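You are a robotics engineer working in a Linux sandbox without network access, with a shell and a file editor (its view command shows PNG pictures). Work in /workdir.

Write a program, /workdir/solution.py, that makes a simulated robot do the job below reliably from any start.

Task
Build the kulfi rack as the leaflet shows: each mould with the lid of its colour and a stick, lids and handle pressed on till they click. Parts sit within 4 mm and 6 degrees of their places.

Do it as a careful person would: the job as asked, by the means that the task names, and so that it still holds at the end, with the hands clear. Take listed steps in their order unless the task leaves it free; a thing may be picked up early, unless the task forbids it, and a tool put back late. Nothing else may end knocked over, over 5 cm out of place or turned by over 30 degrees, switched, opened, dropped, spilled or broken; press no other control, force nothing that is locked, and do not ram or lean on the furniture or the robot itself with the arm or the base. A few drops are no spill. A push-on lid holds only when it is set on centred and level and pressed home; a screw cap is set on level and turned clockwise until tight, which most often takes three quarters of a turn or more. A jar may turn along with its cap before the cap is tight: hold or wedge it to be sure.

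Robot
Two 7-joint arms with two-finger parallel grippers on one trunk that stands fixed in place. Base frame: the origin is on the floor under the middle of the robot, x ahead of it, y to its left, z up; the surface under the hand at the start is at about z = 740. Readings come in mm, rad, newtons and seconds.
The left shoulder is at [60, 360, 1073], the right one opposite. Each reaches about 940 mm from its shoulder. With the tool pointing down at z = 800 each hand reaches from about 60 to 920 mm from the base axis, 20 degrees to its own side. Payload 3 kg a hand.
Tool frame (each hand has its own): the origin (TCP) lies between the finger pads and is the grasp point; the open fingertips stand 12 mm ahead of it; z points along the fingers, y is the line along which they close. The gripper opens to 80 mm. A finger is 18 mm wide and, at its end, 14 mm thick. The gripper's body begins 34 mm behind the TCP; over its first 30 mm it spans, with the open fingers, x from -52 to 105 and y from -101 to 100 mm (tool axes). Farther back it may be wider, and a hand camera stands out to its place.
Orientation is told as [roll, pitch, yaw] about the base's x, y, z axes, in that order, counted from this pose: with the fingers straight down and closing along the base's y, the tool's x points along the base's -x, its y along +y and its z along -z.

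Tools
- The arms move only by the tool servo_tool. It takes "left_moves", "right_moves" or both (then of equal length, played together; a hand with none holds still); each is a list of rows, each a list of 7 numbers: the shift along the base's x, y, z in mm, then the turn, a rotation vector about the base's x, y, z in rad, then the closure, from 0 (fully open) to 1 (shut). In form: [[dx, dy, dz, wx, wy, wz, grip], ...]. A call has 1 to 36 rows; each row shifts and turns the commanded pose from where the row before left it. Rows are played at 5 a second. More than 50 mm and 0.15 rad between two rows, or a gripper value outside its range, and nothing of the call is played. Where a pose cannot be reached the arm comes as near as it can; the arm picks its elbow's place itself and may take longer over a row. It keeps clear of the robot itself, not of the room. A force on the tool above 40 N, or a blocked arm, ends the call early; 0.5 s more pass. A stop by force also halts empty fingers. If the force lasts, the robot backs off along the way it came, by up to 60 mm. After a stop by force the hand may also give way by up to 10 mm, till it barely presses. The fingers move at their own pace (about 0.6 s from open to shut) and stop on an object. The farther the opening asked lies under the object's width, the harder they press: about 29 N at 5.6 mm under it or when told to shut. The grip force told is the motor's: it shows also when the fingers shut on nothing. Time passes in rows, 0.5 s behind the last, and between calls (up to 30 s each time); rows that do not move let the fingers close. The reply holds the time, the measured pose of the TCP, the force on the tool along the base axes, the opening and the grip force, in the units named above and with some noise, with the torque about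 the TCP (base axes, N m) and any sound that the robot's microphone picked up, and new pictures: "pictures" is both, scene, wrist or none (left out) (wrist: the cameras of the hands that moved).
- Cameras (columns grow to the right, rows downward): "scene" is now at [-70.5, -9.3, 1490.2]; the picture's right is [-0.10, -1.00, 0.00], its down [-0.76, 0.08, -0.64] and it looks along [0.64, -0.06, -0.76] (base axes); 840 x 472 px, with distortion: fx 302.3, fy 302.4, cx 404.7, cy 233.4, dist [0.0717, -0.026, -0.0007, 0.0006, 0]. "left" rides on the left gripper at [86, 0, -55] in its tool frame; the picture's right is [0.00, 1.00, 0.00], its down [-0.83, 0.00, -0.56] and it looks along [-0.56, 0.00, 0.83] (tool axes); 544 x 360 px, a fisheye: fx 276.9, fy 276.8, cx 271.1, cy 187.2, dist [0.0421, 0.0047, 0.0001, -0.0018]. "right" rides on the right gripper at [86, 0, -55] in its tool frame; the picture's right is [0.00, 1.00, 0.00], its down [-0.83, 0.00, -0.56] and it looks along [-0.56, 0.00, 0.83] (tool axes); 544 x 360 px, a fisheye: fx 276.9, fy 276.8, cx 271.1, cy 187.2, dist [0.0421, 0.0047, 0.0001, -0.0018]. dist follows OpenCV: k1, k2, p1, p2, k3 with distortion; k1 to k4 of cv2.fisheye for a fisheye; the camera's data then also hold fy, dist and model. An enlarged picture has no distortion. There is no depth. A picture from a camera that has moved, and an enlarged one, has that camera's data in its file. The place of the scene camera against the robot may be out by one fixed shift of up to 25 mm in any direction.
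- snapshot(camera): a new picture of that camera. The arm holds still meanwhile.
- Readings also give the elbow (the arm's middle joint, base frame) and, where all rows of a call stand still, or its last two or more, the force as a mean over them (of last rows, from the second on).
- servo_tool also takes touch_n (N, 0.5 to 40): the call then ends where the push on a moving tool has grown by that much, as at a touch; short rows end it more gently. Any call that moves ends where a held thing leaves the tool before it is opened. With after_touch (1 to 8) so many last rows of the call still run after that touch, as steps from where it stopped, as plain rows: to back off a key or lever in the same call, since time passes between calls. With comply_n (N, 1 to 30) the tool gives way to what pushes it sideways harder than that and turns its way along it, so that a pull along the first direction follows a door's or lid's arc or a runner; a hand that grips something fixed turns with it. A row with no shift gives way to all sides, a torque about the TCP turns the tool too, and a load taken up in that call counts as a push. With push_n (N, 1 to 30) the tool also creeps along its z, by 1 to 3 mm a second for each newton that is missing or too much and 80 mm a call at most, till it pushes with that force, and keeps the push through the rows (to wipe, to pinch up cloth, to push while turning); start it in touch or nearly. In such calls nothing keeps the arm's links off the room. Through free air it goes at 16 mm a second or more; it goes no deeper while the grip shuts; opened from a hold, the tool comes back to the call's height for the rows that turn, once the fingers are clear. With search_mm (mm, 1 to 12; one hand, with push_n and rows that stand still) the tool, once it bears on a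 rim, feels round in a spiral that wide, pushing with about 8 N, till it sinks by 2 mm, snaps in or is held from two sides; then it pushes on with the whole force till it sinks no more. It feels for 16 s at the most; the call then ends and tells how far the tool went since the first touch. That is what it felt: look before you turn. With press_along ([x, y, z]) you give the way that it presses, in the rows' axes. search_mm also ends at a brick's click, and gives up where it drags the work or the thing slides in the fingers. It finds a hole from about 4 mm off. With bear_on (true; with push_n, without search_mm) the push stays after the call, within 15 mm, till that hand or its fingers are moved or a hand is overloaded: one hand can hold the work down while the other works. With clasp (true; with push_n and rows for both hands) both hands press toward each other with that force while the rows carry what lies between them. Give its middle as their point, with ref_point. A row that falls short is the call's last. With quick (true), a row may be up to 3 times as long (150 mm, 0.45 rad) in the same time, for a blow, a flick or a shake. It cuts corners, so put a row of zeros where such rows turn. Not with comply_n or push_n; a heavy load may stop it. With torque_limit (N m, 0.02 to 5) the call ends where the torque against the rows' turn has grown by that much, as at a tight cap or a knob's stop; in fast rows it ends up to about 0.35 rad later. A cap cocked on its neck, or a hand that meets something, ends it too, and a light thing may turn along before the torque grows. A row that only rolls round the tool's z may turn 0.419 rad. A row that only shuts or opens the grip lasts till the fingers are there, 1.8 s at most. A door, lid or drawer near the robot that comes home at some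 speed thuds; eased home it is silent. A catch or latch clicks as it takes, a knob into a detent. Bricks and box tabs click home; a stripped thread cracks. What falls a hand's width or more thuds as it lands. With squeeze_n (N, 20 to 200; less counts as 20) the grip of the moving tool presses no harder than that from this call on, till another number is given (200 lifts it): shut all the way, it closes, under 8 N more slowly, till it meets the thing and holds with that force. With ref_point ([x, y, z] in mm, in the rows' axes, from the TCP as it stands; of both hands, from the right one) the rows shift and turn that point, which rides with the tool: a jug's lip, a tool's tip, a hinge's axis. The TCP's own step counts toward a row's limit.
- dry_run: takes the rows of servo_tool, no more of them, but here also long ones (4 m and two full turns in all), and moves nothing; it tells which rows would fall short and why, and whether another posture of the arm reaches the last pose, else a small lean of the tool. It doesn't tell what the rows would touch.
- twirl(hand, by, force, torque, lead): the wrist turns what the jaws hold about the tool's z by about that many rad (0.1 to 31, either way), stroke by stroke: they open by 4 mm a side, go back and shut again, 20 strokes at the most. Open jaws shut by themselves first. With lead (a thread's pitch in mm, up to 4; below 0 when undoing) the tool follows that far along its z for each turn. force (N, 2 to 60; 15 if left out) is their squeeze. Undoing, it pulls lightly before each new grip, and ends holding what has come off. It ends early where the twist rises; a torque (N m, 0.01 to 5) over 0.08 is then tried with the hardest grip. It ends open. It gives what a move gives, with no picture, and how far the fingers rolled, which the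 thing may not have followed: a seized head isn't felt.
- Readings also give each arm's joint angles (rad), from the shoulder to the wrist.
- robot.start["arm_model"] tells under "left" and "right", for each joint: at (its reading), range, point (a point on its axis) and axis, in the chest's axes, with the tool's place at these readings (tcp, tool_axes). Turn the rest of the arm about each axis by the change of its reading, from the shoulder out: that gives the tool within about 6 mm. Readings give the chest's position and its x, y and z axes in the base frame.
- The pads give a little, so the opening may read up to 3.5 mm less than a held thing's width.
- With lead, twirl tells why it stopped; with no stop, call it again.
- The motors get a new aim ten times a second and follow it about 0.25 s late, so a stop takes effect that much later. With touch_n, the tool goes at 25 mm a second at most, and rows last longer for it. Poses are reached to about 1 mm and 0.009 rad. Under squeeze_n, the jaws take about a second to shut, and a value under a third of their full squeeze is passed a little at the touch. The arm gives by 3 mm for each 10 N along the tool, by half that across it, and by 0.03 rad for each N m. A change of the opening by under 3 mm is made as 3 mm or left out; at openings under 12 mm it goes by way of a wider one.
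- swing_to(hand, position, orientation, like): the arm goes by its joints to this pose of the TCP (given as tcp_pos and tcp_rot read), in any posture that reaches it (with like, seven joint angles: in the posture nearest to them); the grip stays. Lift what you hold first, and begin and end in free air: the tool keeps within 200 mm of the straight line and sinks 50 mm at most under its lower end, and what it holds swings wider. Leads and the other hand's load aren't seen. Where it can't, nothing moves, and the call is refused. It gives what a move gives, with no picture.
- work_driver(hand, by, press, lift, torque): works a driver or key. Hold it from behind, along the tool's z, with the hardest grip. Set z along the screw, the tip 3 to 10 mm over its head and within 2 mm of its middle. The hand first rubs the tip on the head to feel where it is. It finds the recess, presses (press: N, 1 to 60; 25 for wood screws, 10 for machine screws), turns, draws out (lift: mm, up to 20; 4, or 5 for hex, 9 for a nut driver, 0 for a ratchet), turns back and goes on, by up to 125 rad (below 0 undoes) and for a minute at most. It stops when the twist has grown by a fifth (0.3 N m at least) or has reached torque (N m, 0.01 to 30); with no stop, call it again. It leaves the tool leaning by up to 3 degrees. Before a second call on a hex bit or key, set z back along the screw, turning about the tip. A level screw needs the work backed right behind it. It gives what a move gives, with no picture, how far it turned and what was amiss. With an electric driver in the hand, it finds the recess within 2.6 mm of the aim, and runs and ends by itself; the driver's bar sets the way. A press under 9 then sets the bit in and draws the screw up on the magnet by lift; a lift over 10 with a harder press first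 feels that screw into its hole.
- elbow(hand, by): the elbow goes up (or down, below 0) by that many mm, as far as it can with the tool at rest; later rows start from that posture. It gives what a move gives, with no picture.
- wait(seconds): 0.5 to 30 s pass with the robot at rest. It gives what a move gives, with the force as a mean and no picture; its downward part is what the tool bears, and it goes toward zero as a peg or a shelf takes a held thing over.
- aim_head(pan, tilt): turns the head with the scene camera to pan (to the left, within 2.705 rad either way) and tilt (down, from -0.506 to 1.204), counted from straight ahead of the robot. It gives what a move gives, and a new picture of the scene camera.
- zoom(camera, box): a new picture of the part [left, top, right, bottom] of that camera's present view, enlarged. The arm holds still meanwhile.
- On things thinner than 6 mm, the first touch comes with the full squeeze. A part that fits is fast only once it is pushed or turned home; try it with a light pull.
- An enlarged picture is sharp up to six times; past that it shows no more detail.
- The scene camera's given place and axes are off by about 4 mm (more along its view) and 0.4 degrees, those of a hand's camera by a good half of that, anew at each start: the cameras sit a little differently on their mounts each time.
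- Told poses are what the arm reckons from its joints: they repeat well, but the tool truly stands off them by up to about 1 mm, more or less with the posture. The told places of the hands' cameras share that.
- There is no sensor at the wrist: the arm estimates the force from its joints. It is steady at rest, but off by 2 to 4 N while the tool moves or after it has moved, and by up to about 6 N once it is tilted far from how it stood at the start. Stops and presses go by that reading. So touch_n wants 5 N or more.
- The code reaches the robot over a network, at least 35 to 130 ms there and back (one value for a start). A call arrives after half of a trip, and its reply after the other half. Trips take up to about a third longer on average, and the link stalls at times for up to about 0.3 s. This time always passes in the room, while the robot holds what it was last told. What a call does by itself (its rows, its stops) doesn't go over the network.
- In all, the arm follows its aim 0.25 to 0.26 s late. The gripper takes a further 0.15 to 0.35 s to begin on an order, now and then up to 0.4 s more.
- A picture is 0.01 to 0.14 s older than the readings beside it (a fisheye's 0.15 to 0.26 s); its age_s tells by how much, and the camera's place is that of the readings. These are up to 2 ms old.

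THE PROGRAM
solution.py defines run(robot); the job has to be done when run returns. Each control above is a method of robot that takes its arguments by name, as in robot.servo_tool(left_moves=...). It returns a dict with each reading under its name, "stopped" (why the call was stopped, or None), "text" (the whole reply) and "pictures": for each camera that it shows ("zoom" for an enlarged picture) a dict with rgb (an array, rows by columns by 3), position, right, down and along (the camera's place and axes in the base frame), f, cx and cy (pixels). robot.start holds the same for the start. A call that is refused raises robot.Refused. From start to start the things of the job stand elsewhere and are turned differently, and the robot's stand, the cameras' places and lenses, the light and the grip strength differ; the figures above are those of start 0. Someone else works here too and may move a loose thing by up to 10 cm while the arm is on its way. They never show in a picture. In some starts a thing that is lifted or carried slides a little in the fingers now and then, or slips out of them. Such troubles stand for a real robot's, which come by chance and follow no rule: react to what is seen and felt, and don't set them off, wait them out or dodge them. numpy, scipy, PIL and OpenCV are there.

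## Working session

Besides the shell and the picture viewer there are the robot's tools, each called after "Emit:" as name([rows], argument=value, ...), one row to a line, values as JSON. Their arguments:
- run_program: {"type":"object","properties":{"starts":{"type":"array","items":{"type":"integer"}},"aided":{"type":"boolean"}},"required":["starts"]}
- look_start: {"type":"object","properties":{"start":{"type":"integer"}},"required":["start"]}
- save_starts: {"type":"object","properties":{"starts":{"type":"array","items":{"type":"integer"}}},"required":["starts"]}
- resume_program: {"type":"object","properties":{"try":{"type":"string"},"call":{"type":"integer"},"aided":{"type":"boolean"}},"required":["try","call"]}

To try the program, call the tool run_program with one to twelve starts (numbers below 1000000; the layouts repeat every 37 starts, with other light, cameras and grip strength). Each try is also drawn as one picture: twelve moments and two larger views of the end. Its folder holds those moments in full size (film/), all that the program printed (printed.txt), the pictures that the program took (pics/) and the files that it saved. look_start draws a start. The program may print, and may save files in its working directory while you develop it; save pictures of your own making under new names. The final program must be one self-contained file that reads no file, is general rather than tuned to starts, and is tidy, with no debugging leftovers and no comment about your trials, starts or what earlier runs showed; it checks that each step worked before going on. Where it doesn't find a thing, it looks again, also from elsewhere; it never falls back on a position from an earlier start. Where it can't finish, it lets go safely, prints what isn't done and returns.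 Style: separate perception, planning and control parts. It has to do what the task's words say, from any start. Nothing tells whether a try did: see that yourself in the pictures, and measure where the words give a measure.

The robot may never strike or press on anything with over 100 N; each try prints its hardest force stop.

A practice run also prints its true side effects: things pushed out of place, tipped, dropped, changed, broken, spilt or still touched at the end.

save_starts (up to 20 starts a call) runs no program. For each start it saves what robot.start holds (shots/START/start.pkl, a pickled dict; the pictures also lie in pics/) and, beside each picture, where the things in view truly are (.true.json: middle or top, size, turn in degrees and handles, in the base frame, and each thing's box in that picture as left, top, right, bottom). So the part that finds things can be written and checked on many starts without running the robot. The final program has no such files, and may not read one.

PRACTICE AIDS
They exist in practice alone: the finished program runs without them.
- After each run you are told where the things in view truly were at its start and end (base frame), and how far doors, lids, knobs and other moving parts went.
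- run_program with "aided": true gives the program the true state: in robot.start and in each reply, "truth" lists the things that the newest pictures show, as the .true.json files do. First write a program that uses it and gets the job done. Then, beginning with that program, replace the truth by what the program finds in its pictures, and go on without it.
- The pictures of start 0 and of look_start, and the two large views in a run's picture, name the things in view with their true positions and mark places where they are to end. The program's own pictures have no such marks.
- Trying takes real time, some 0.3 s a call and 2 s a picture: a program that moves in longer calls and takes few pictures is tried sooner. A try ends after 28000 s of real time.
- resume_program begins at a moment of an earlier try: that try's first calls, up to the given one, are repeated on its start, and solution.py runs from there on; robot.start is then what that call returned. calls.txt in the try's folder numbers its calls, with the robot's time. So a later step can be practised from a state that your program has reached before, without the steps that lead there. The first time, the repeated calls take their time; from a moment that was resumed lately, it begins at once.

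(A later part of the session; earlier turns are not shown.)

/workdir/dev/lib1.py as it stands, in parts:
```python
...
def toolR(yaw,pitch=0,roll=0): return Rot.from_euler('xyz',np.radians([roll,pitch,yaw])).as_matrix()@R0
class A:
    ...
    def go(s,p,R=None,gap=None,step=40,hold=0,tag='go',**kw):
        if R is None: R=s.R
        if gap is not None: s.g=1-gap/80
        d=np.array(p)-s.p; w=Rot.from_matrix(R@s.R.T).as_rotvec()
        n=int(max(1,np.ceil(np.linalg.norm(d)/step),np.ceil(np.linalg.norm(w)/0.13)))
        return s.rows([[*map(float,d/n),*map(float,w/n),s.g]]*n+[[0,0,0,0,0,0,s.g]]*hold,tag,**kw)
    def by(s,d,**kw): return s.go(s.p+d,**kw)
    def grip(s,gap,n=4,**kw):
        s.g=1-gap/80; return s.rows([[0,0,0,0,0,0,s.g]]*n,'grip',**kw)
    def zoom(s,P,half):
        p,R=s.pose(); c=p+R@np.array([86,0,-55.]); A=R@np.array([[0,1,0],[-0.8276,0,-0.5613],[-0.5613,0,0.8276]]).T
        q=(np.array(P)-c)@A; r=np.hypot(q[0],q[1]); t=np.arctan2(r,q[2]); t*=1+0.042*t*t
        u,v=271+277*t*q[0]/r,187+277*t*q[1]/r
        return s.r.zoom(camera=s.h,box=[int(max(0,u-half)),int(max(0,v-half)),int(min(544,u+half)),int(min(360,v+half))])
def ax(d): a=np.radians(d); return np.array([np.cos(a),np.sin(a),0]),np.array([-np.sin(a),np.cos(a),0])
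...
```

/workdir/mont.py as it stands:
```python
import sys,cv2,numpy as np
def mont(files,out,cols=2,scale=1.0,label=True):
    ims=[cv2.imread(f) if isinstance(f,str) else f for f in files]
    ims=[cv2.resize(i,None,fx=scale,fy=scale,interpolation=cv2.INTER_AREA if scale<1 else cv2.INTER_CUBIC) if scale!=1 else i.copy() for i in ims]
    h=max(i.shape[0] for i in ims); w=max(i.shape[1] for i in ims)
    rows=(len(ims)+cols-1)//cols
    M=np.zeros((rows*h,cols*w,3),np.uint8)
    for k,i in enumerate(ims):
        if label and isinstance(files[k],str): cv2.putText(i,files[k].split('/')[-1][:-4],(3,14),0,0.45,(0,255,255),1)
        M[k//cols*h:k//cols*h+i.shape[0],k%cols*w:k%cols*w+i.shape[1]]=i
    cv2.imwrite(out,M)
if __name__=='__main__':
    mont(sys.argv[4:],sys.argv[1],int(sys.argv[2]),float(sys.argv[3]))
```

```bash
cd /workdir; sed -e 's/err \[[^]]*\] \[[^]]*\]//' runs/008_start5/printed.txt | cut -c1-125 | sed -n '3,11p;26,72p'; P=runs/008_start5/pics; ls $P | grep png | tr '\n' ' '; python3 mont.py pics/a.png 4 0.7 $(ls $P/*zoom.png | tail -18 | head -12)
```

```text
74.9 left go [568.1 364.3 941.9]  F [-0.5, -0.3, 0.2] gap 64.9 0.0 None []
75.8 left go [568.3 364.9 861.9]  F [0.1, 0.6, 1.7] gap 64.9 0.1 None []
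77.2 left go [568.4 364.9 812.1]  F [0.4, -0.6, 1.3] gap 64.9 0.0 None []
79.0 left grip [568.2 364.9 812.1]  F [0.4, -0.7, 1.3] gap 41.7 33.0 None []
80.3 left go [567.4 365.5 941.8]  F [0.4, -0.1, -1.6] gap 41.7 33.3 None []
83.3 left go [573.7 -41.6 951.6]  F [0.8, 0.9, -1.5] gap 41.7 33.0 None []
84.2 left go [573.6 -41.  897.1]  F [-0.3, 0.0, 0.0] gap 41.7 33.1 None []
88.3 left go [574.3 -40.6 822.4]  F [-0.8, 0.3, 0.4] gap 41.5 33.1 stopped in row 16 (left hand): the force on the tool chang
90.0 left grip [573.8 -40.4 822.4]  F [-1.0, 0.5, 0.6] gap 59.5 0.1 None []
118.3 left grip [651. 323. 812.]  F [-1.5, -0.6, 0.9] gap 41.1 32.7 None []
119.6 left go [651.1 323.  941.8]  F [0.0, 0.0, 0.0] gap 41.1 33.3 None []
121.6 left go [594.7  65.3 951.4]  F [1.0, 0.3, -0.7] gap 41.1 32.9 None []
122.5 left go [594.3  65.2 896.5]  F [0.5, 0.7, 0.1] gap 41.1 33.3 None []
126.7 left go [595.2  64.8 821.9]  F [-0.2, -0.9, 1.2] gap 41.1 33.2 stopped in row 16 (left hand): the force on the tool cha
128.4 left grip [594.3  65.6 822. ]  F [0.4, -0.9, 0.7] gap 60.2 0.1 None []
129.8 left go [594.1  65.3 951.7]  F [1.0, 0.3, 0.5] gap 60.2 0.0 None []
131.6 left go [544.1 275.3 942.2]  F [0.3, -0.5, 0.0] gap 65.3 0.1 None []
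132.7 left go [545.3 275.4 862.2]  F [0.5, -0.8, 1.6] gap 65.3 0.1 None []
134.1 left go [544.6 275.6 811.8]  F [0.4, -0.1, 0.6] gap 65.3 0.0 None []
135.8 left grip [544.5 275.7 811.9]  F [0.4, 0.2, 0.4] gap 41.7 32.9 None []
137.2 left go [545.1 275.5 942.5]  F [0.0, 0.1, 0.0] gap 41.7 32.7 None []
138.9 left go [605.5 118.2 952.1]  F [-0.6, 1.8, -1.2] gap 41.7 32.8 None []
139.9 left go [604.9 118.8 897.5]  F [1.3, 0.9, -0.2] gap 41.7 32.8 None []
143.6 left go [605.2 118.6 821.6]  F [-0.8, -1.2, 6.0] gap 41.7 33.2 None []
145.8 left grip [606.  118.5 821.6]  F [2.9, 0.0, 2.0] gap 59.2 0.0 None []
147.2 left go [604.2 119.5 948. ]  F [0.6, 0.5, -1.9] gap 59.7 0.1 None []
150.5 left go [ 400.2  449.9 1101.1]  F [-0.3, -1.8, 0.3] gap 79.6 0.1 None []
152.9 right go [ 533.8 -181.4  923.9]  F [-0.6, 0.1, 1.4] gap 70.0 0.1 None []
154.2 right go [ 534.6 -181.6  803.8]  F [-0.3, 2.0, 0.7] gap 70.0 0.0 None []
155.7 right go [ 534.4 -182.2  753.8]  F [-0.6, 2.1, 2.1] gap 70.0 0.1 None []
157.4 right grip [ 534.5 -182.2  753.9]  F [-0.6, 2.1, 2.2] gap 47.1 32.9 None []
159.0 right go [ 534.  -181.8  924.1]  F [0.1, 1.5, -0.1] gap 47.1 32.8 None []
161.0 right go [573.9 -40.5 939.8]  F [-1.3, 1.3, 1.5] gap 47.1 33.8 None ['heard: thud, thud, thud, thud']
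161.9 right go [574.6 -40.4 860.2]  F [-1.1, 3.8, 1.2] gap 47.1 32.9 None []
164.9 right go [574.3 -40.5 842.6]  F [-1.1, 0.9, 0.7] gap 47.1 32.9 stopped in row 12 (right hand): the force on the tool ch
166.3 right go [574.3 -40.2 842.5]  F [-2.0, 0.4, 4.3] gap 47.1 33.1 None []
167.7 right go [574.5 -40.1 842.4]  F [-2.4, 0.0, 6.4] gap 47.1 33.3 None []
169.1 right go [574.8 -39.6 842.1]  F [-3.1, 0.7, 9.8] gap 47.1 32.9 None []
170.4 right go [574.7 -39.7 842. ]  F [-3.0, 0.9, 11.2] gap 47.1 32.5 None []
171.8 right go [574.7 -40.  841.2]  F [-3.8, -0.1, 14.0] gap 47.1 32.8 None ['heard: snap']
173.1 right go [575.2 -39.8 841.2]  F [-4.4, -0.3, 16.0] gap 47.1 33.0 None []
174.5 right go [575.3 -39.5 841.2]  F [-4.1, -0.9, 19.5] gap 47.1 32.9 None []
175.8 right go [575.6 -39.2 841.2]  F [-4.6, -1.3, 21.6] gap 47.1 32.2 None []
178.1 right grip [576.1 -39.2 840.8]  F [-0.5, 1.0, 0.4] gap 65.1 0.0 None []
179.3 right go [573.6 -40.7 929.3]  F [-0.2, 1.6, -0.2] gap 65.1 0.1 None []
181.2 right go [ 509.6 -259.1  924. ]  F [-0.3, 3.4, 1.6] gap 70.0 0.2 None []
182.6 right go [ 509.  -259.   803.2]  F [-1.4, 1.8, 1.5] gap 70.0 0.0 None []
183.9 right go [ 509.1 -258.7  753.1]  F [-2.1, 3.2, 0.7] gap 70.0 0.2 None []
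185.7 right grip [ 509.1 -258.8  753.3]  F [-2.0, 3.0, 0.7] gap 46.8 33.5 None []
187.3 right go [ 509.  -258.6  923.6]  F [-0.2, 1.8, 3.2] gap 46.8 32.9 None []
189.4 right go [585.1  12.8 940.6]  F [-0.4, 0.6, 1.5] gap 46.8 33.0 None []
190.6 right go [585.1  12.1 860.2]  F [-1.0, 2.5, 0.7] gap 46.8 32.8 None []
192.9 right go [585.   12.6 847.7]  F [-3.4, 2.7, 2.0] gap 46.8 33.1 stopped in row 8 (right hand): the force on the tool cha
194.3 right go [584.9  12.7 847.5]  F [-4.0, 2.6, 4.9] gap 46.8 32.5 None []
195.6 right go [584.5  12.7 844.7]  F [-2.4, 2.4, 2.0] gap 46.8 33.4 None []
197.0 right go [584.4  12.6 843.5]  F [-1.9, 2.4, 2.3] gap 46.8 33.1 None []
058_right.png 058_scene.png 060_zoom.png 065_zoom.png 070_zoom.png 073_zoom.png 120_zoom.png 124_zoom.png 128_zoom.png 130_zoom.png 140_zoom.png 151_zoom.png 154_zoom.png 164_zoom.png 175_zoom.png 177_zoom.png 187_zoom.png 198_zoom.png 200_zoom.png 210_zoom.png 
```

View /workdir/pics/a.png

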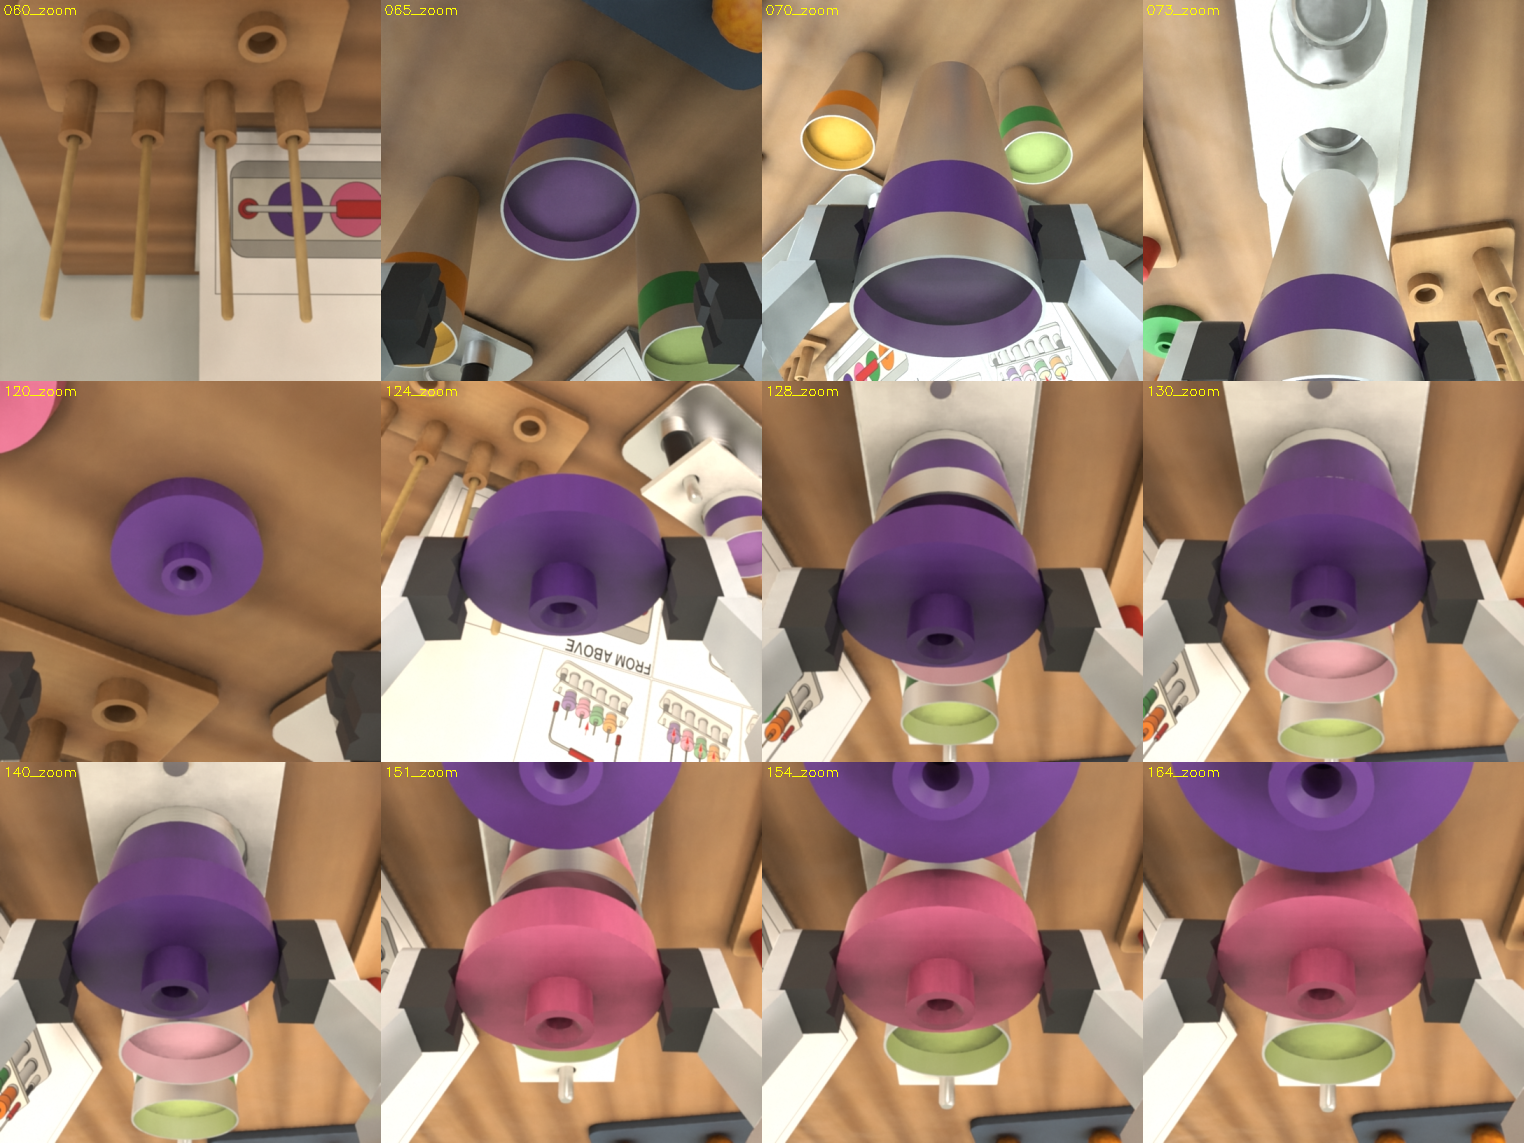

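```bash
cd /workdir; ls runs/008_start5/film; python3 - <<'E'
import glob,cv2
from mont import mont
F=sorted(glob.glob('runs/008_start5/film/*.png'))
print(cv2.imread(F[0]).shape)
mont([cv2.imread(f)[0:330,60:560] for f in F[4:8]],'pics/a.png',2,1.4)
E
sed -e 's/err \[[^]]*\] \[[^]]*\]//' runs/008_start5/printed.txt | cut -c1-125 | sed -n '12,25p;73,78p'; grep -n snap runs/008_start5/printed.txt | cut -c1-160
```

```text
00_0s.png
01_18s.png
02_36s.png
03_56s.png
04_75s.png
05_94s.png
06_114s.png
07_136s.png
08_161s.png
09_193s.png
10_228s.png
11_266s.png
(400, 640, 3)
91.4 left go [573.8 -40.5 952.3]  F [0.7, -0.5, 1.4] gap 59.5 0.0 None []
94.5 left go [445.  276.2 941.5]  F [-0.7, 0.1, 1.1] gap 64.4 0.1 None []
95.4 left go [444.7 277.1 862.8]  F [-0.1, -0.2, 0.8] gap 64.4 0.1 None []
96.8 left go [444.8 276.6 811.6]  F [-0.6, -0.2, 0.4] gap 64.4 0.0 None []
98.6 left grip [444.6 276.7 811.5]  F [-0.6, -0.3, 0.1] gap 41.3 33.1 None []
99.9 left go [443.9 277.2 941.6]  F [2.1, 0.0, -0.5] gap 41.3 33.0 None []
102.8 left go [584.3  13.8 952.3]  F [-0.4, -0.5, 0.7] gap 41.3 33.2 None []
104.5 left go [584.   12.5 897.7]  F [-0.3, 1.2, 0.2] gap 41.3 32.5 None []
108.3 left go [584.5  12.  821.7]  F [-1.3, -0.4, 6.4] gap 41.3 32.7 None []
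110.7 left grip [584.5  12.1 821.7]  F [-0.5, -0.8, 2.0] gap 60.4 0.1 None []
112.0 left go [584.2  12.4 948.9]  F [0.8, -0.4, -1.4] gap 60.4 0.1 None []
114.2 left go [650.3 322.6 941.7]  F [-1.3, 0.4, 1.7] gap 65.3 0.0 None []
115.2 left go [650.1 323.6 862.5]  F [-1.0, -0.8, 0.3] gap 65.3 0.0 None []
116.5 left go [651.  323.1 811.3]  F [-1.1, -0.3, 1.1] gap 65.3 0.1 None []
198.3 right go [584.5  12.6 841.5]  F [-2.6, 2.4, 4.8] gap 46.8 32.3 None []
199.7 right go [584.4  12.8 841.4]  F [-3.1, 2.2, 7.4] gap 46.8 33.6 None []
201.1 right go [584.5  12.5 841.4]  F [-3.2, 2.7, 8.9] gap 46.8 32.8 None []
202.4 right go [584.9  12.8 841.3]  F [-4.1, 1.9, 12.6] gap 46.8 32.8 None []
203.8 right go [585.   12.8 841.4]  F [-4.6, 1.7, 14.4] gap 46.8 32.8 None []
206.5 right grip [584.6  12.6 841.6]  F [-1.3, 2.6, 1.6] gap 64.8 0.1 None []
56:171.8 right go [574.7 -40.  841.2] err [ 0.  -0.3  0.7] [0.002 0.003 0.   ] F [-3.8, -0.1, 14.0] gap 47.1 32.8 None ['heard: snap']
```

View /workdir/pics/a.png

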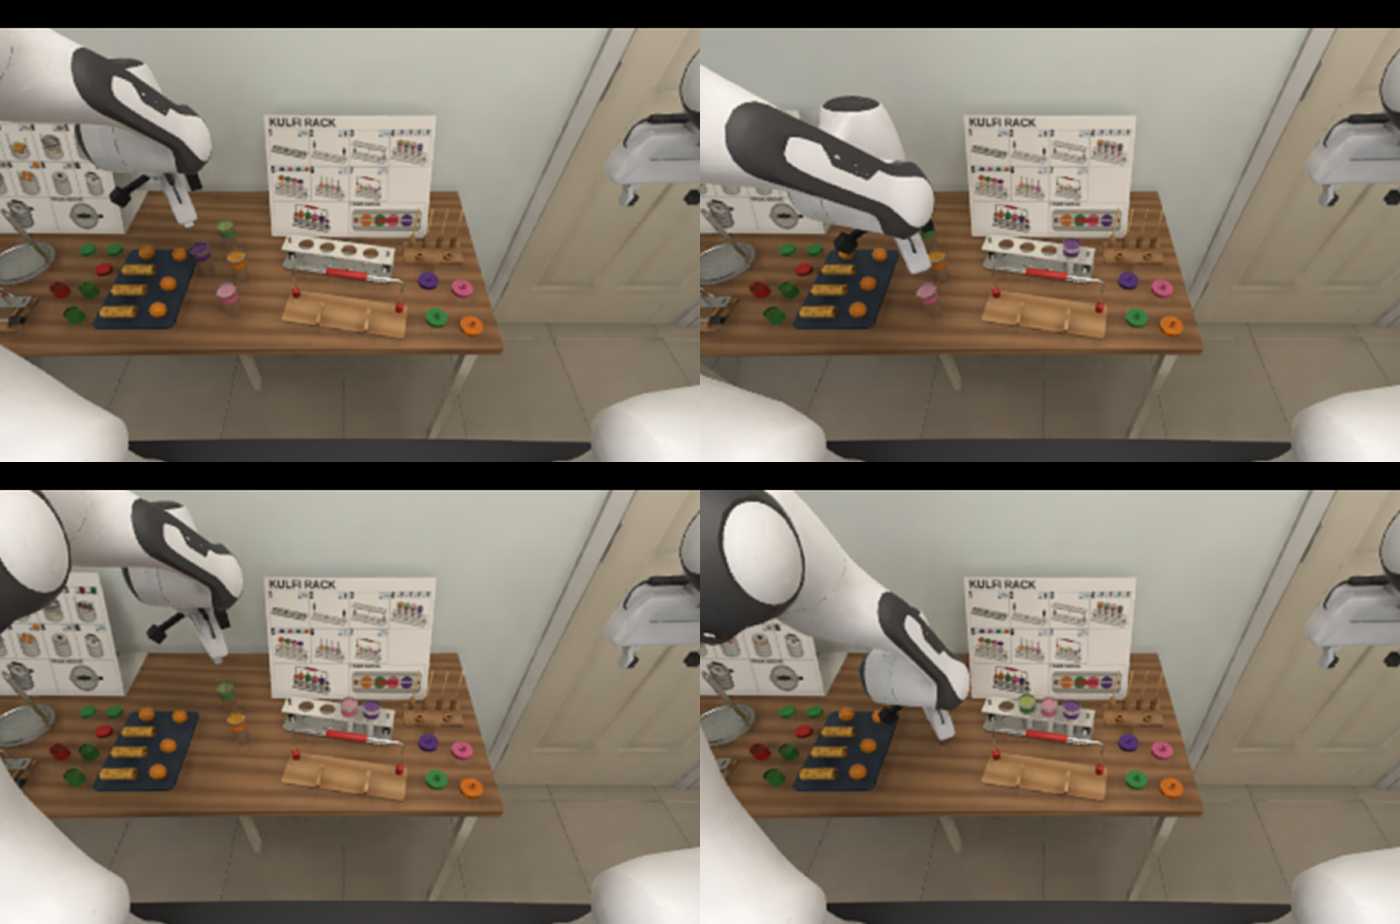

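```bash
cd /workdir; grep -n -E " 14[0-9]\.| 15[0-1]\." runs/008_start5/calls.txt; cat dev/lib1.py - > solution.py <<'E'
def run(robot):
    L=A(robot,'left'); R=A(robot,'right')
    print(robot.start['time_s'])
    L.zoom(L.p,110)
    robot.snapshot(camera='scene')
    L.grip(60); L.zoom(L.p,110)
    L.by([0,0,130]);  L.zoom(L.p,110); robot.snapshot(camera='scene')
E
```

```text
91:91 143.6 s servo_tool
92:92 145.8 s servo_tool
93:93 147.2 s servo_tool
94:94 150.5 s servo_tool
```

Emit:
resume_program(try="008_start5", call=91)

```text
start 5: the program ran to its end; ended at 146 s after 7 calls; force stops 0; side effects: none; picture: runs/009_start5/film.png
truly, at the start (base frame, mm): kulfi rack base middle [590.0, 39.0, 753.0], turned -101.0 degrees; rack post middle [610.0, -167.0, 782.0], turned -90.0 degrees; rack post middle [610.0, -239.0, 782.0], turned -90.0 degrees; holed deck middle [420.0, 25.0, 762.0], turned -100.0 degrees; orange kulfi mould middle [545.0, 275.0, 782.0], turned -52.0 degrees; bamboo stick middle [650.0, -149.0, 810.0], turned -90.0 degrees; green kulfi mould middle [651.0, 323.0, 782.0], turned 30.0 degrees; bamboo stick middle [650.0, -185.0, 810.0], turned -90.0 degrees; pink kulfi mould middle [444.0, 277.0, 782.0], turned 163.0 degrees; bamboo stick middle [650.0, -221.0, 810.0], turned -90.0 degrees; purple kulfi mould middle [568.0, 365.0, 782.0], turned 117.0 degrees; bamboo stick middle [650.0, -257.0, 810.0], turned -90.0 degrees; orange mould lid middle [403.0, -259.0, 749.0], turned -142.0 degrees; green mould lid middle [425.0, -186.0, 749.0], turned -95.0 degrees; pink mould lid middle [509.0, -259.0, 749.0], turned 146.0 degrees; purple mould lid middle [534.0, -182.0, 749.0], turned 18.0 degrees
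truly, at the end (base frame, mm): kulfi rack base middle [590.0, 39.0, 753.0], turned -101.0 degrees; rack post middle [612.0, 159.0, 784.0], turned -10.0 degrees; rack post middle [567.0, -81.0, 784.0], turned -12.0 degrees; holed deck middle [589.0, 39.0, 800.0], turned -101.0 degrees; orange kulfi mould middle [605.0, 118.0, 792.0], turned -93.0 degrees; bamboo stick middle [652.0, -153.0, 811.0], turned -91.0 degrees; green kulfi mould middle [595.0, 66.0, 792.0], turned -11.0 degrees; bamboo stick middle [651.0, -187.0, 810.0], turned -90.0 degrees; pink kulfi mould middle [583.0, 13.0, 792.0], turned 122.0 degrees; bamboo stick middle [651.0, -223.0, 810.0], turned -90.0 degrees; purple kulfi mould middle [573.0, -41.0, 792.0], turned 77.0 degrees; bamboo stick middle [650.0, -259.0, 810.0], turned -90.0 degrees; orange mould lid middle [403.0, -259.0, 749.0], turned -142.0 degrees; green mould lid middle [425.0, -186.0, 749.0], turned -95.0 degrees; pink mould lid middle [509.0, -259.0, 749.0], turned 146.0 degrees; purple mould lid middle [534.0, -182.0, 749.0], turned 18.0 degrees
142.6
144.5 left grip [605.  118.4 824.8] err [ 0.  -0.1  0. ] [0. 0. 0.] F [0.7, 0.7, 1.9] gap 59.8 0.0 None []
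145.9 left go [604.6 119.2 955.5] err [-0.4  0.8  0.7] [-0.    -0.002 -0.   ] F [0.3, 0.5, -1.5] gap 59.8 0.1 None []
```

```bash
cd /workdir; tail -2 runs/009_start5/calls.txt; cat dev/lib1.py - > solution.py <<'E'
def run(robot):
    L=A(robot,'left'); R=A(robot,'right')
    u,v=ax(-101); B=np.array([589.5,39,0.])
    L.go([400,450,1100],toolR(0),gap=80)
    for i,(m,k) in enumerate((([534,-182],81),([509,-259],27),([425,-186],-27),([403,-259],-81))):
        P=np.array([*m,753.5])
        R.go(P+170*Z,toolR(30),gap=70); R.go(P+50*Z)
        R.go(P,step=15); R.grip(0); R.by([0,0,170])
        T=B+k*u+840*Z
        R.go(T+100*Z,toolR(79)); R.go(T+16*Z,tag='#')
        R.go(T-20*Z,step=2,touch_n=28,tag='#')
        R.by([0,0,0],hold=2,tag='#')
        R.by([0,0,6],tag='#')
        R.grip(65); R.by([0,0,100])
    for m,k in (([650,-259],-81),([651,-223],-27),([651,-187],27),([652,-153],81)):
        P=np.array([*m,865.])
        R.go(P+60*Z,toolR(0),gap=24); R.zoom(P,70)
        R.go(P,step=15); R.grip(0,tag='#') if 0 else R.grip(0); R.by([0,0,50],step=15); R.by([0,0,100])
        R.zoom(R.p-60*Z,110)
        T=B+k*u+(846+117)*Z
        R.go(T+40*Z,toolR(79)); R.go(T+6*Z); R.zoom(T-117*Z,40)
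        R.go(T-15*Z,step=2,touch_n=6,tag='#')
        R.go(T-98*Z,step=5,touch_n=8,tag='#')
        R.grip(24); R.by([0,0,70])
    u2,v2=ax(-100); H=np.array([420,25,852.])+42*v2
    R.go(H+90*Z,toolR(80),gap=50); R.zoom(H,150); R.go(H,step=15); R.grip(0); R.by([0,0,30],step=10,tag='#'); R.by([0,0,120],pictures='both')
    T=B+907*Z
    R.go(T+90*Z,toolR(79)); R.go(T+22*Z,pictures='both'); R.zoom(B+122*u+820*Z,50); R.zoom(B-122*u+820*Z,30)
    R.go(T-15*Z,step=2,touch_n=28,tag='#',pictures='both');R.by([0,0,0],hold=2,tag='#'); R.by([0,0,6],tag='#')
    R.grip(50); R.by([0,0,100]); R.go([400,-450,1100],toolR(0)); robot.zoom(camera='scene',box=[340,170,460,250])
E
```

```text
97 146.0 s zoom
98 146.0 s snapshot
```

Emit:
resume_program(try="009_start5", call=98)

```text
start 5: the program ran to its end; ended at 349 s after 122 calls; force stops 0; side effects: none; picture: runs/010_start5/film.png
truly, at the start (base frame, mm): kulfi rack base middle [590.0, 39.0, 753.0], turned -101.0 degrees; rack post middle [610.0, -167.0, 782.0], turned -90.0 degrees; rack post middle [610.0, -239.0, 782.0], turned -90.0 degrees; holed deck middle [420.0, 25.0, 762.0], turned -100.0 degrees; orange kulfi mould middle [545.0, 275.0, 782.0], turned -52.0 degrees; bamboo stick middle [650.0, -149.0, 810.0], turned -90.0 degrees; green kulfi mould middle [651.0, 323.0, 782.0], turned 30.0 degrees; bamboo stick middle [650.0, -185.0, 810.0], turned -90.0 degrees; pink kulfi mould middle [444.0, 277.0, 782.0], turned 163.0 degrees; bamboo stick middle [650.0, -221.0, 810.0], turned -90.0 degrees; purple kulfi mould middle [568.0, 365.0, 782.0], turned 117.0 degrees; bamboo stick middle [650.0, -257.0, 810.0], turned -90.0 degrees; orange mould lid middle [403.0, -259.0, 749.0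], turned -142.0 degrees; green mould lid middle [425.0, -186.0, 749.0], turned -95.0 degrees; pink mould lid middle [509.0, -259.0, 749.0], turned 146.0 degrees; purple mould lid middle [534.0, -182.0, 749.0], turned 18.0 degrees
truly, at the end (base frame, mm): kulfi rack base middle [590.0, 39.0, 753.0], turned -101.0 degrees; rack post middle [613.0, 159.0, 784.0], turned -8.0 degrees; rack post middle [567.0, -80.0, 784.0], turned -14.0 degrees; holed deck middle [590.0, 39.0, 800.0], turned -101.0 degrees; orange kulfi mould middle [605.0, 120.0, 792.0], turned -95.0 degrees; bamboo stick middle [575.0, -40.0, 818.0], turned -12.0 degrees; green kulfi mould middle [595.0, 67.0, 792.0], turned -11.0 degrees; bamboo stick middle [585.0, 13.0, 817.0], turned -12.0 degrees; pink kulfi mould middle [586.0, 14.0, 792.0], turned 122.0 degrees; bamboo stick middle [595.0, 66.0, 817.0], turned -11.0 degrees; purple kulfi mould middle [575.0, -40.0, 792.0], turned 78.0 degrees; bamboo stick middle [605.0, 120.0, 817.0], turned -12.0 degrees; orange mould lid middle [605.0, 120.0, 837.0], turned -94.0 degrees; green mould lid middle [595.0, 67.0, 837.0], turned -45.0 degrees; pink mould lid middle [586.0, 14.0, 837.0], turned -165.0 degrees; purple mould lid middle [575.0, -40.0, 837.0], turned 68.0 degrees
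err [0.9 0.4 6.7] [-0.001 -0.     0.005] F [-2.5, 1.4, 1.6] gap 4.9 32.7 stopped in row 17 (right hand): the force on the tool changed by as much as was asked; the commanded pose now lies on the row's line, as far along as the tool got ["stopped in row 17 (right hand): the force on the tool changed by as much as was asked; the commanded pose now lies on the row's line, as far along as the tool got"]
324.6 right grip [574.1 -40.3 871.9] err [-0.8 -0.2  0.2] [-0.  0.  0.] F [-2.4, 1.7, 1.1] gap 24.0 0.0 None []
325.6 right go [573.9 -40.9 941.2] err [-0.6 -0.7 -0.6] [-0.  0.  0.] F [-0.7, 3.2, 0.6] gap 24.0 0.1 None []
327.0 right go [461.3  17.2 942.3] err [-0.1 -0.5  0.3] [-0.    -0.002 -0.002] F [1.1, 1.4, 0.7] gap 50.0 0.0 None []
329.0 right go [461.4  17.1 852.6] err [ 0.  -0.6  0.6] [ 0.002  0.    -0.002] F [-0.7, -1.0, 2.2] gap 50.0 0.1 None []
330.9 right grip [461.5  17.  852.4] err [ 0.1 -0.6  0.3] [ 0.002  0.002 -0.   ] F [-0.8, -1.0, 2.9] gap 15.1 32.8 None []
332.1 right # [461.6  17.6 882.1] err [ 0.2  0.1 -0.1] [-0.001  0.    -0.   ] F [-1.1, 1.2, 0.9] gap 15.1 32.9 None []
333.3 right go [ 461.7   17.5 1001.6] err [ 0.3 -0.  -0.6] [-0.     0.002 -0.   ] F [0.2, 1.1, -0.5] gap 15.1 32.6 None []
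334.6 right go [589.3  39.3 996.6] err [-0.2  0.3 -0.4] [ 0.006  0.004 -0.006] F [-2.3, 1.6, 0.9] gap 15.1 33.1 None []
335.6 right go [589.8  38.6 928.4] err [ 0.3 -0.4 -0.6] [ 0.003  0.003 -0.005] F [-0.1, 1.2, -0.9] gap 15.1 32.8 None []
339.6 right # [592.7  37.3 915.5] err [ 3.2 -1.7 23.5] [ 0.008 -0.007 -0.007] F [-1.3, -0.8, 3.6] gap 15.1 33.2 stopped in row 16 (right hand): the force on the tool changed by as much as was asked; the commanded pose now lies on the row's line, as far along as the tool got ["stopped in row 16 (right hand): the force on the tool changed by as much as was asked; the commanded pose now lies on the row's line, as far along as the tool got"]
340.8 right # [592.7  37.3 915.5] err [0. 0. 0.] [ 0. -0. -0.] F [-0.9, -0.4, 2.8] gap 15.1 33.0 None []
341.5 right # [592.5  38.  921.2] err [-0.2  0.7 -0.3] [-0.003 -0.    -0.   ] F [-0.6, 1.0, -1.4] gap 15.1 32.7 None []
343.3 right grip [592.4  38.4 921.5] err [-0.2  0.9  0.1] [ 0.003 -0.     0.002] F [-1.3, 3.4, -0.1] gap 50.2 0.2 None []
344.4 right go [ 592.7   37.8 1021.8] err [0.1 0.  0.4] [ 0.002 -0.001  0.001] F [-1.6, 0.2, 1.8] gap 50.2 0.0 None []
348.6 right go [ 400.1 -448.7 1099.6] err [ 0.1  1.3 -0.4] [-0.002 -0.004  0.003] F [-1.1, 0.4, -0.7] gap 50.2 0.0 None []
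```

```bash
cd /workdir; grep -E '#|heard' runs/010_start5/printed.txt | sed -e 's/stopped in row[^[]*/STOP /' -e 's/"stopped in[^"]*"//' -e 's/ \[[^]]*\] F/ F/' | cut -c1-150; P=runs/010_start5/pics; python3 mont.py pics/a.png 4 0.7 $(ls $P/*zoom.png | tail -16 | sed -n '1,3p;12,15p') $(ls $P/*right.png | tail -3) ; ls $P/*zoom.png | tail -1
```

```text
160.9 right # [573.8 -40.4 855.7] err [-0.2  0.1 -0.3] F [-1.8, 1.8, 2.1] gap 47.3 33.0 None []
164.9 right # [577.  -38.9 839.1] err [ 3.   1.6 19.1] F [-1.2, 0.8, 0.9] gap 47.3 32.5 STOP ['heard: snap', ]
166.0 right # [577.  -38.9 839.1] err [0. 0. 0.] F [-1.2, 0.7, 0.4] gap 47.3 32.9 None []
166.8 right # [576.9 -38.9 844.2] err [-0.1  0.  -0.9] F [-0.7, 0.1, -0.5] gap 47.3 32.7 None []
180.8 right # [584.   13.2 856.1] err [-0.3  0.7  0.1] F [-1.0, 1.4, 2.1] gap 46.8 32.6 None []
185.1 right # [584.9  13.2 839.4] err [ 0.6  0.7 19.4] F [-3.6, 2.3, 2.7] gap 46.8 33.2 STOP ['heard: snap', ]
186.2 right # [584.4  13.5 839.3] err [-0.5  0.3 -0.1] F [-0.4, 2.8, 2.1] gap 46.8 32.9 None []
187.0 right # [584.3  12.8 844.5] err [-0.4 -0.5 -0.8] F [-0.7, 1.3, 0.4] gap 46.8 33.4 None []
202.8 right # [595.4  65.5 857.1] err [ 0.7 -0.   1.1] F [0.1, 1.2, 1.1] gap 46.9 33.0 None []
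207.0 right # [597.3  67.5 841.2] err [ 2.6  2.  21.2] F [-0.7, 2.4, 1.9] gap 46.9 32.8 STOP ['heard: snap', ]
208.1 right # [597.3  67.5 841.2] err [0. 0. 0.] F [-0.6, 2.4, 1.9] gap 46.9 32.9 None []
209.6 right # [597.9  68.6 846.5] err [ 0.6  1.1 -0.7] F [-1.8, 2.8, -1.3] gap 46.9 33.3 None []
226.6 right # [605.2 118.3 856.2] err [ 0.2 -0.2  0.2] F [-1.7, 2.1, 1.8] gap 46.9 33.0 None []
230.7 right # [605.7 120.  841. ] err [ 0.7  1.5 21. ] F [-0.7, 2.2, 2.6] gap 46.9 32.6 STOP ['heard: snap', ]
231.9 right # [605.1 118.2 840.9] err [-0.6 -1.8 -0.1] F [0.7, 2.7, 4.1] gap 46.9 32.9 None []
233.4 right # [604.7 119.1 846.9] err [-0.7  0.  -0.1] F [-1.3, 2.1, -0.3] gap 46.9 33.2 None []
252.9 right # [604.6 118.5 947.7] err [-0.4 -0.  -0.3] F [-1.0, 1.0, 2.5] gap 4.9 33.3 None []
257.0 right # [605.6 118.4 871.4] err [ 0.6 -0.1  6.4] F [-0.7, 1.4, 3.3] gap 4.9 32.9 STOP []
274.9 right # [595.4  65.5 947.4] err [ 0.7 -0.  -0.6] F [-1.8, 2.4, 2.0] gap 4.9 33.8 None []
279.0 right # [595.4  65.9 871.4] err [0.7 0.4 6.4] F [-1.2, 0.9, 2.6] gap 4.9 32.4 STOP []
296.8 right # [583.6  13.2 948.1] err [-0.7  0.7  0.1] F [0.7, 0.9, 2.5] gap 4.9 33.0 None []
301.0 right # [584.4  13.  872. ] err [0.1 0.5 7. ] F [0.1, 1.0, 1.2] gap 4.9 33.6 STOP []
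318.9 right # [573.6 -40.3 948.1] err [-0.4  0.2  0.1] F [-0.3, 0.8, 1.9] gap 4.9 33.8 None []
323.1 right # [574.9 -40.1 871.7] err [0.9 0.4 6.7] F [-2.5, 1.4, 1.6] gap 4.9 32.7 STOP []
332.1 right # [461.6  17.6 882.1] err [ 0.2  0.1 -0.1] F [-1.1, 1.2, 0.9] gap 15.1 32.9 None []
339.6 right # [592.7  37.3 915.5] err [ 3.2 -1.7 23.5] F [-1.3, -0.8, 3.6] gap 15.1 33.2 STOP []
340.8 right # [592.7  37.3 915.5] err [0. 0. 0.] F [-0.9, -0.4, 2.8] gap 15.1 33.0 None []
341.5 right # [592.5  38.  921.2] err [-0.2  0.7 -0.3] F [-0.6, 1.0, -1.4] gap 15.1 32.7 None []
runs/010_start5/pics/260_zoom.png
```

View /workdir/pics/a.png

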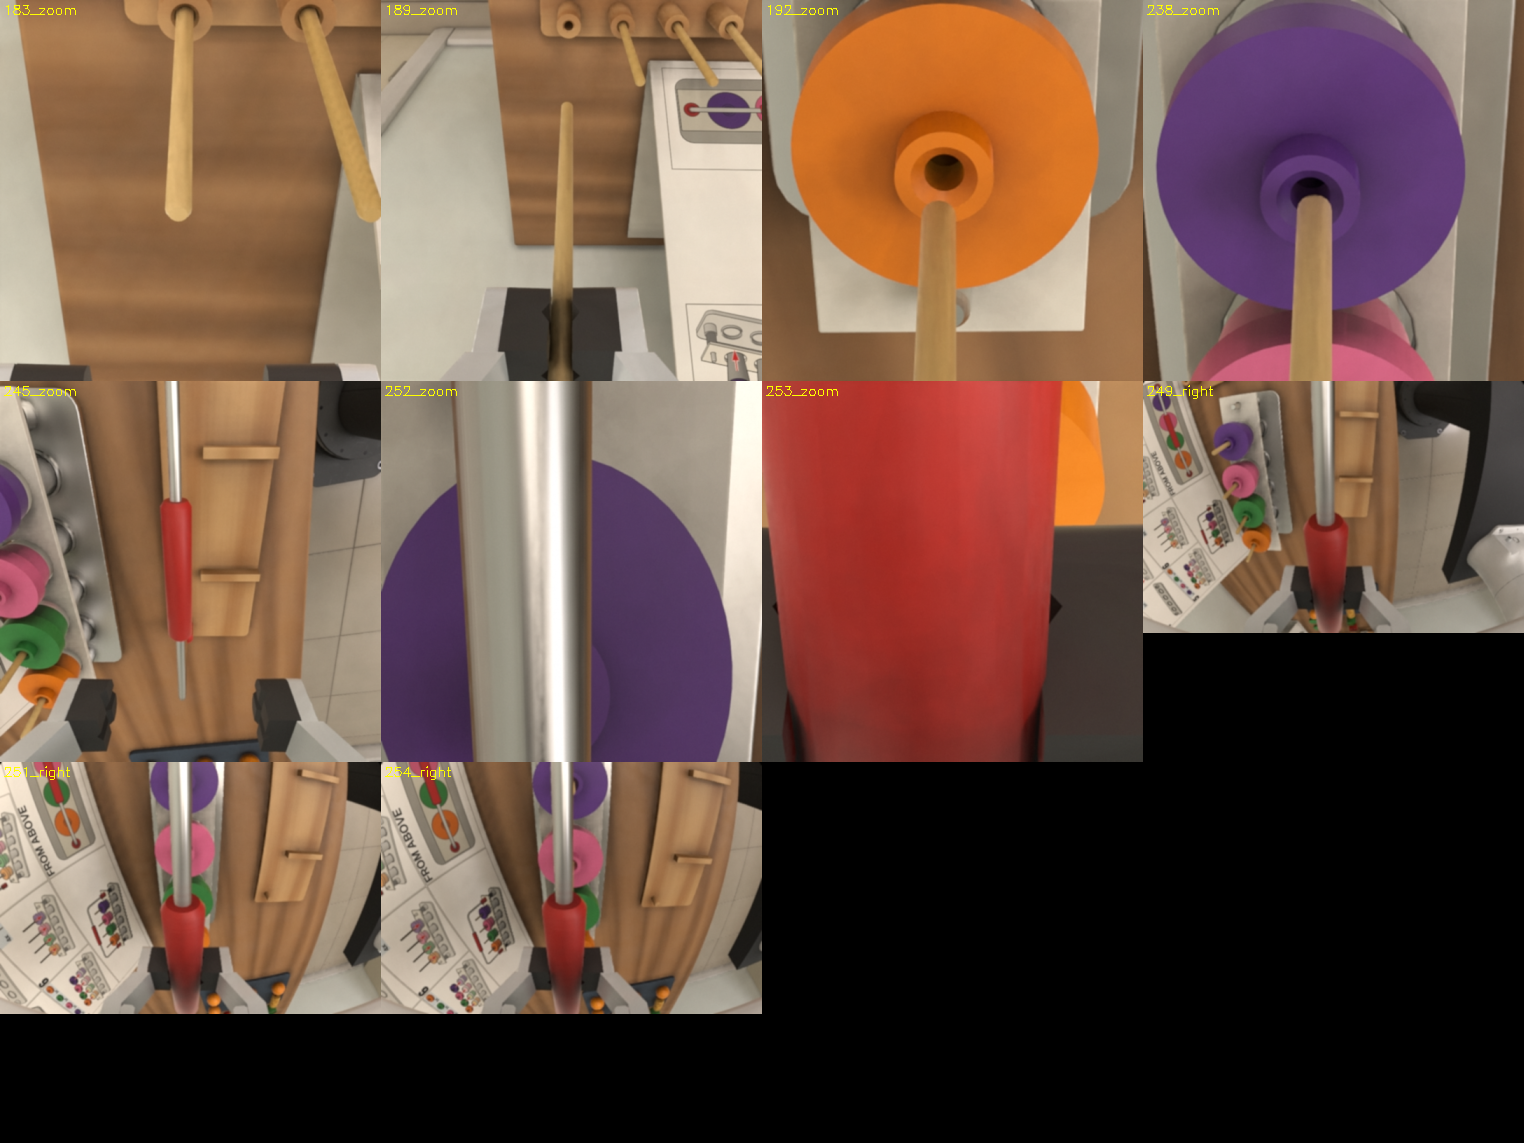

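```bash
cd /workdir; python3 - <<'E'
import glob,cv2
from mont import mont
P='runs/010_start5/pics/'
big=lambda f:cv2.resize(cv2.imread(f)[140:270,300:530],None,fx=3.65,fy=3.65,interpolation=cv2.INTER_CUBIC)
mont([big(P+'254_scene.png'),cv2.imread(P+'260_zoom.png')],'pics/a.png',2,1)
E
```

```text
(no output)
```

View /workdir/pics/a.png

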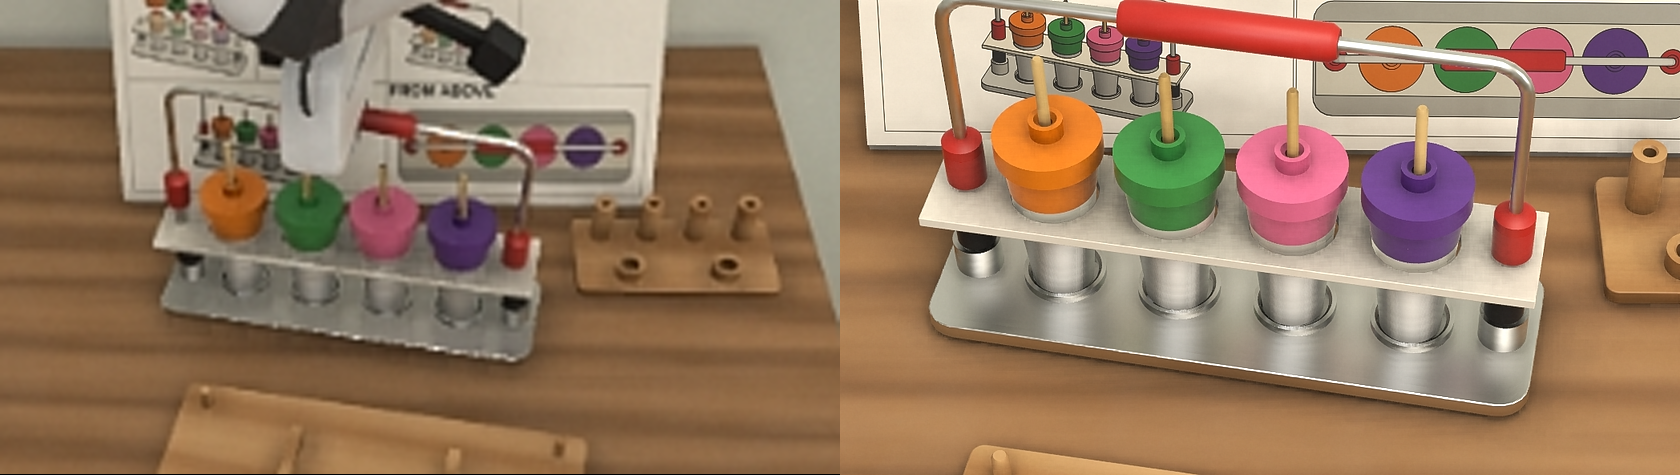

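```bash
cd /workdir; tail -1 runs/010_start5/calls.txt; cat dev/lib1.py - > solution.py <<'E'
def run(robot):
    L=A(robot,'left'); R=A(robot,'right')
    u,v=ax(-101); B=np.array([590,39,0.])
    R.go([500,39,1050],toolR(0),pictures='wrist')
    R.go([560,-250,1000],toolR(60,-35),pictures='wrist')
    R.go(B+1000*Z,toolR(79),gap=50); R.go(B+908*Z,step=15); R.grip(0)
    for i in range(10):
        r=R.by([0,0,-2],step=1,hold=2)
        if r['stopped'] or r['right_wrist_force'][2]>33: break
    R.by([0,0,12]); R.grip(50); R.by([0,0,100]); R.go([400,-450,1100],toolR(0)); robot.zoom(camera='scene',box=[340,170,460,250])
E
```

```text
220 348.6 s zoom
```

Emit:
resume_program(try="010_start5", call=220)

```text
start 5: the program ran to its end; ended at 379 s after 20 calls; force stops 0; side effects: none; picture: runs/011_start5/film.png
truly, at the start (base frame, mm): kulfi rack base middle [590.0, 39.0, 753.0], turned -101.0 degrees; rack post middle [610.0, -167.0, 782.0], turned -90.0 degrees; rack post middle [610.0, -239.0, 782.0], turned -90.0 degrees; holed deck middle [420.0, 25.0, 762.0], turned -100.0 degrees; orange kulfi mould middle [545.0, 275.0, 782.0], turned -52.0 degrees; bamboo stick middle [650.0, -149.0, 810.0], turned -90.0 degrees; green kulfi mould middle [651.0, 323.0, 782.0], turned 30.0 degrees; bamboo stick middle [650.0, -185.0, 810.0], turned -90.0 degrees; pink kulfi mould middle [444.0, 277.0, 782.0], turned 163.0 degrees; bamboo stick middle [650.0, -221.0, 810.0], turned -90.0 degrees; purple kulfi mould middle [568.0, 365.0, 782.0], turned 117.0 degrees; bamboo stick middle [650.0, -257.0, 810.0], turned -90.0 degrees; orange mould lid middle [403.0, -259.0, 749.0], turned -142.0 degrees; green mould lid middle [425.0, -186.0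, 749.0], turned -95.0 degrees; pink mould lid middle [509.0, -259.0, 749.0], turned 146.0 degrees; purple mould lid middle [534.0, -182.0, 749.0], turned 18.0 degrees
truly, at the end (base frame, mm): kulfi rack base middle [590.0, 39.0, 753.0], turned -101.0 degrees; rack post middle [612.0, 159.0, 784.0], turned -11.0 degrees; rack post middle [566.0, -81.0, 784.0], turned -12.0 degrees; holed deck middle [589.0, 39.0, 801.0], turned -101.0 degrees; orange kulfi mould middle [605.0, 118.0, 795.0], turned -95.0 degrees; bamboo stick middle [651.0, -150.0, 810.0], turned -91.0 degrees; green kulfi mould middle [594.0, 66.0, 792.0], turned -10.0 degrees; bamboo stick middle [651.0, -187.0, 810.0], turned -90.0 degrees; pink kulfi mould middle [584.0, 12.0, 795.0], turned 119.0 degrees; bamboo stick middle [651.0, -223.0, 810.0], turned -90.0 degrees; purple kulfi mould middle [574.0, -40.0, 792.0], turned 78.0 degrees; bamboo stick middle [650.0, -14.0, 742.0], turned 11.0 degrees; orange mould lid middle [609.0, 115.0, 839.0], turned -94.0 degrees; green mould lid middle [594.0, 66.0, 837.0], turned -45.0 degrees; pink mould lid middle [578.0, 12.0, 839.0], turned -170.0 degrees; purple mould lid middle [574.0, -40.0, 837.0], turned 68.0 degrees
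347.4 right go [ 501.1   37.6 1052.6] err [ 1.1 -1.4  2.6] [-0.005 -0.002 -0.   ] F [-0.4, 1.7, 0.5] gap 49.6 0.0 None []
350.0 right go [ 560.  -250.3 1000.1] err [ 0.  -0.3  0.1] [ 0.002 -0.003 -0.001] F [-0.2, 0.6, -0.4] gap 49.6 0.0 None []
352.3 right go [589.7  38.7 998.6] err [-0.3 -0.3 -1.4] [-0.006  0.003 -0.002] F [-1.8, 1.8, 0.9] gap 49.6 0.0 None []
355.0 right go [590.6  39.7 906.1] err [ 0.6  0.7 -1.9] [-0.002 -0.    -0.002] F [-1.6, 1.8, 2.2] gap 49.6 0.0 None []
357.0 right grip [590.6  39.6 906.2] err [ 0.  -0.1  0.1] [0. 0. 0.] F [-1.7, 1.8, 2.5] gap 0.0 24.3 None []
358.3 right go [590.5  39.7 904.8] err [-0.1  0.   0.6] [0. 0. 0.] F [-1.0, 1.7, 2.3] gap 0.0 24.4 None []
359.7 right go [590.3  39.6 902.7] err [-0.3 -0.1  0.3] [0. 0. 0.] F [0.0, 1.5, 2.2] gap 0.0 24.5 None []
361.0 right go [590.4  39.7 900.5] err [-0.1  0.   0. ] [0. 0. 0.] F [-0.1, 1.7, 2.3] gap 0.0 24.9 None []
362.4 right go [590.4  39.8 898.2] err [-0.1  0.1 -0.3] [0. 0. 0.] F [0.4, 1.1, 2.7] gap 0.0 24.8 None []
363.7 right go [590.4  39.7 896.4] err [-0.1  0.  -0. ] [0. 0. 0.] F [-0.2, 1.5, 3.5] gap 0.0 24.4 None []
365.1 right go [590.4  39.6 894.3] err [-0.1 -0.1 -0.1] [0. 0. 0.] F [-0.5, 1.5, 4.0] gap 0.0 24.3 None []
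366.4 right go [590.5  39.6 892.2] err [ 0.1 -0.1 -0.2] [0. 0. 0.] F [-0.2, 1.5, 2.9] gap 0.0 24.8 None []
367.8 right go [590.5  39.5 890. ] err [ 0.  -0.2 -0.4] [0. 0. 0.] F [0.3, 2.2, 2.4] gap 0.0 24.9 None []
369.2 right go [590.4  39.7 889.1] err [-0.1  0.1  0.8] [0. 0. 0.] F [-0.1, 1.5, 1.9] gap 0.0 24.2 None []
370.5 right go [590.5  39.5 886.4] err [ 0.  -0.1 -0. ] [0. 0. 0.] F [-0.4, 1.0, 1.3] gap 0.0 24.5 None []
371.3 right go [590.4  39.4 898.4] err [-0.1 -0.2 -0. ] [0. 0. 0.] F [0.3, 2.0, 0.0] gap 0.0 24.7 None []
373.2 right grip [590.2  39.5 898.3] err [-0.3 -0.1 -0.1] [ 0.001 -0.     0.004] F [0.4, 1.6, -0.5] gap 50.3 0.1 None []
375.1 right go [590.5  39.2 997.3] err [ 0.1 -0.4 -1.1] [ 0.001 -0.     0.003] F [-1.7, 1.6, 1.6] gap 50.3 0.0 None []
379.4 right go [ 400.7 -451.  1100.2] err [ 0.7 -1.   0.2] [0. 0. 0.] F [-3.0, 1.3, -0.1] gap 50.3 0.2 None []
```

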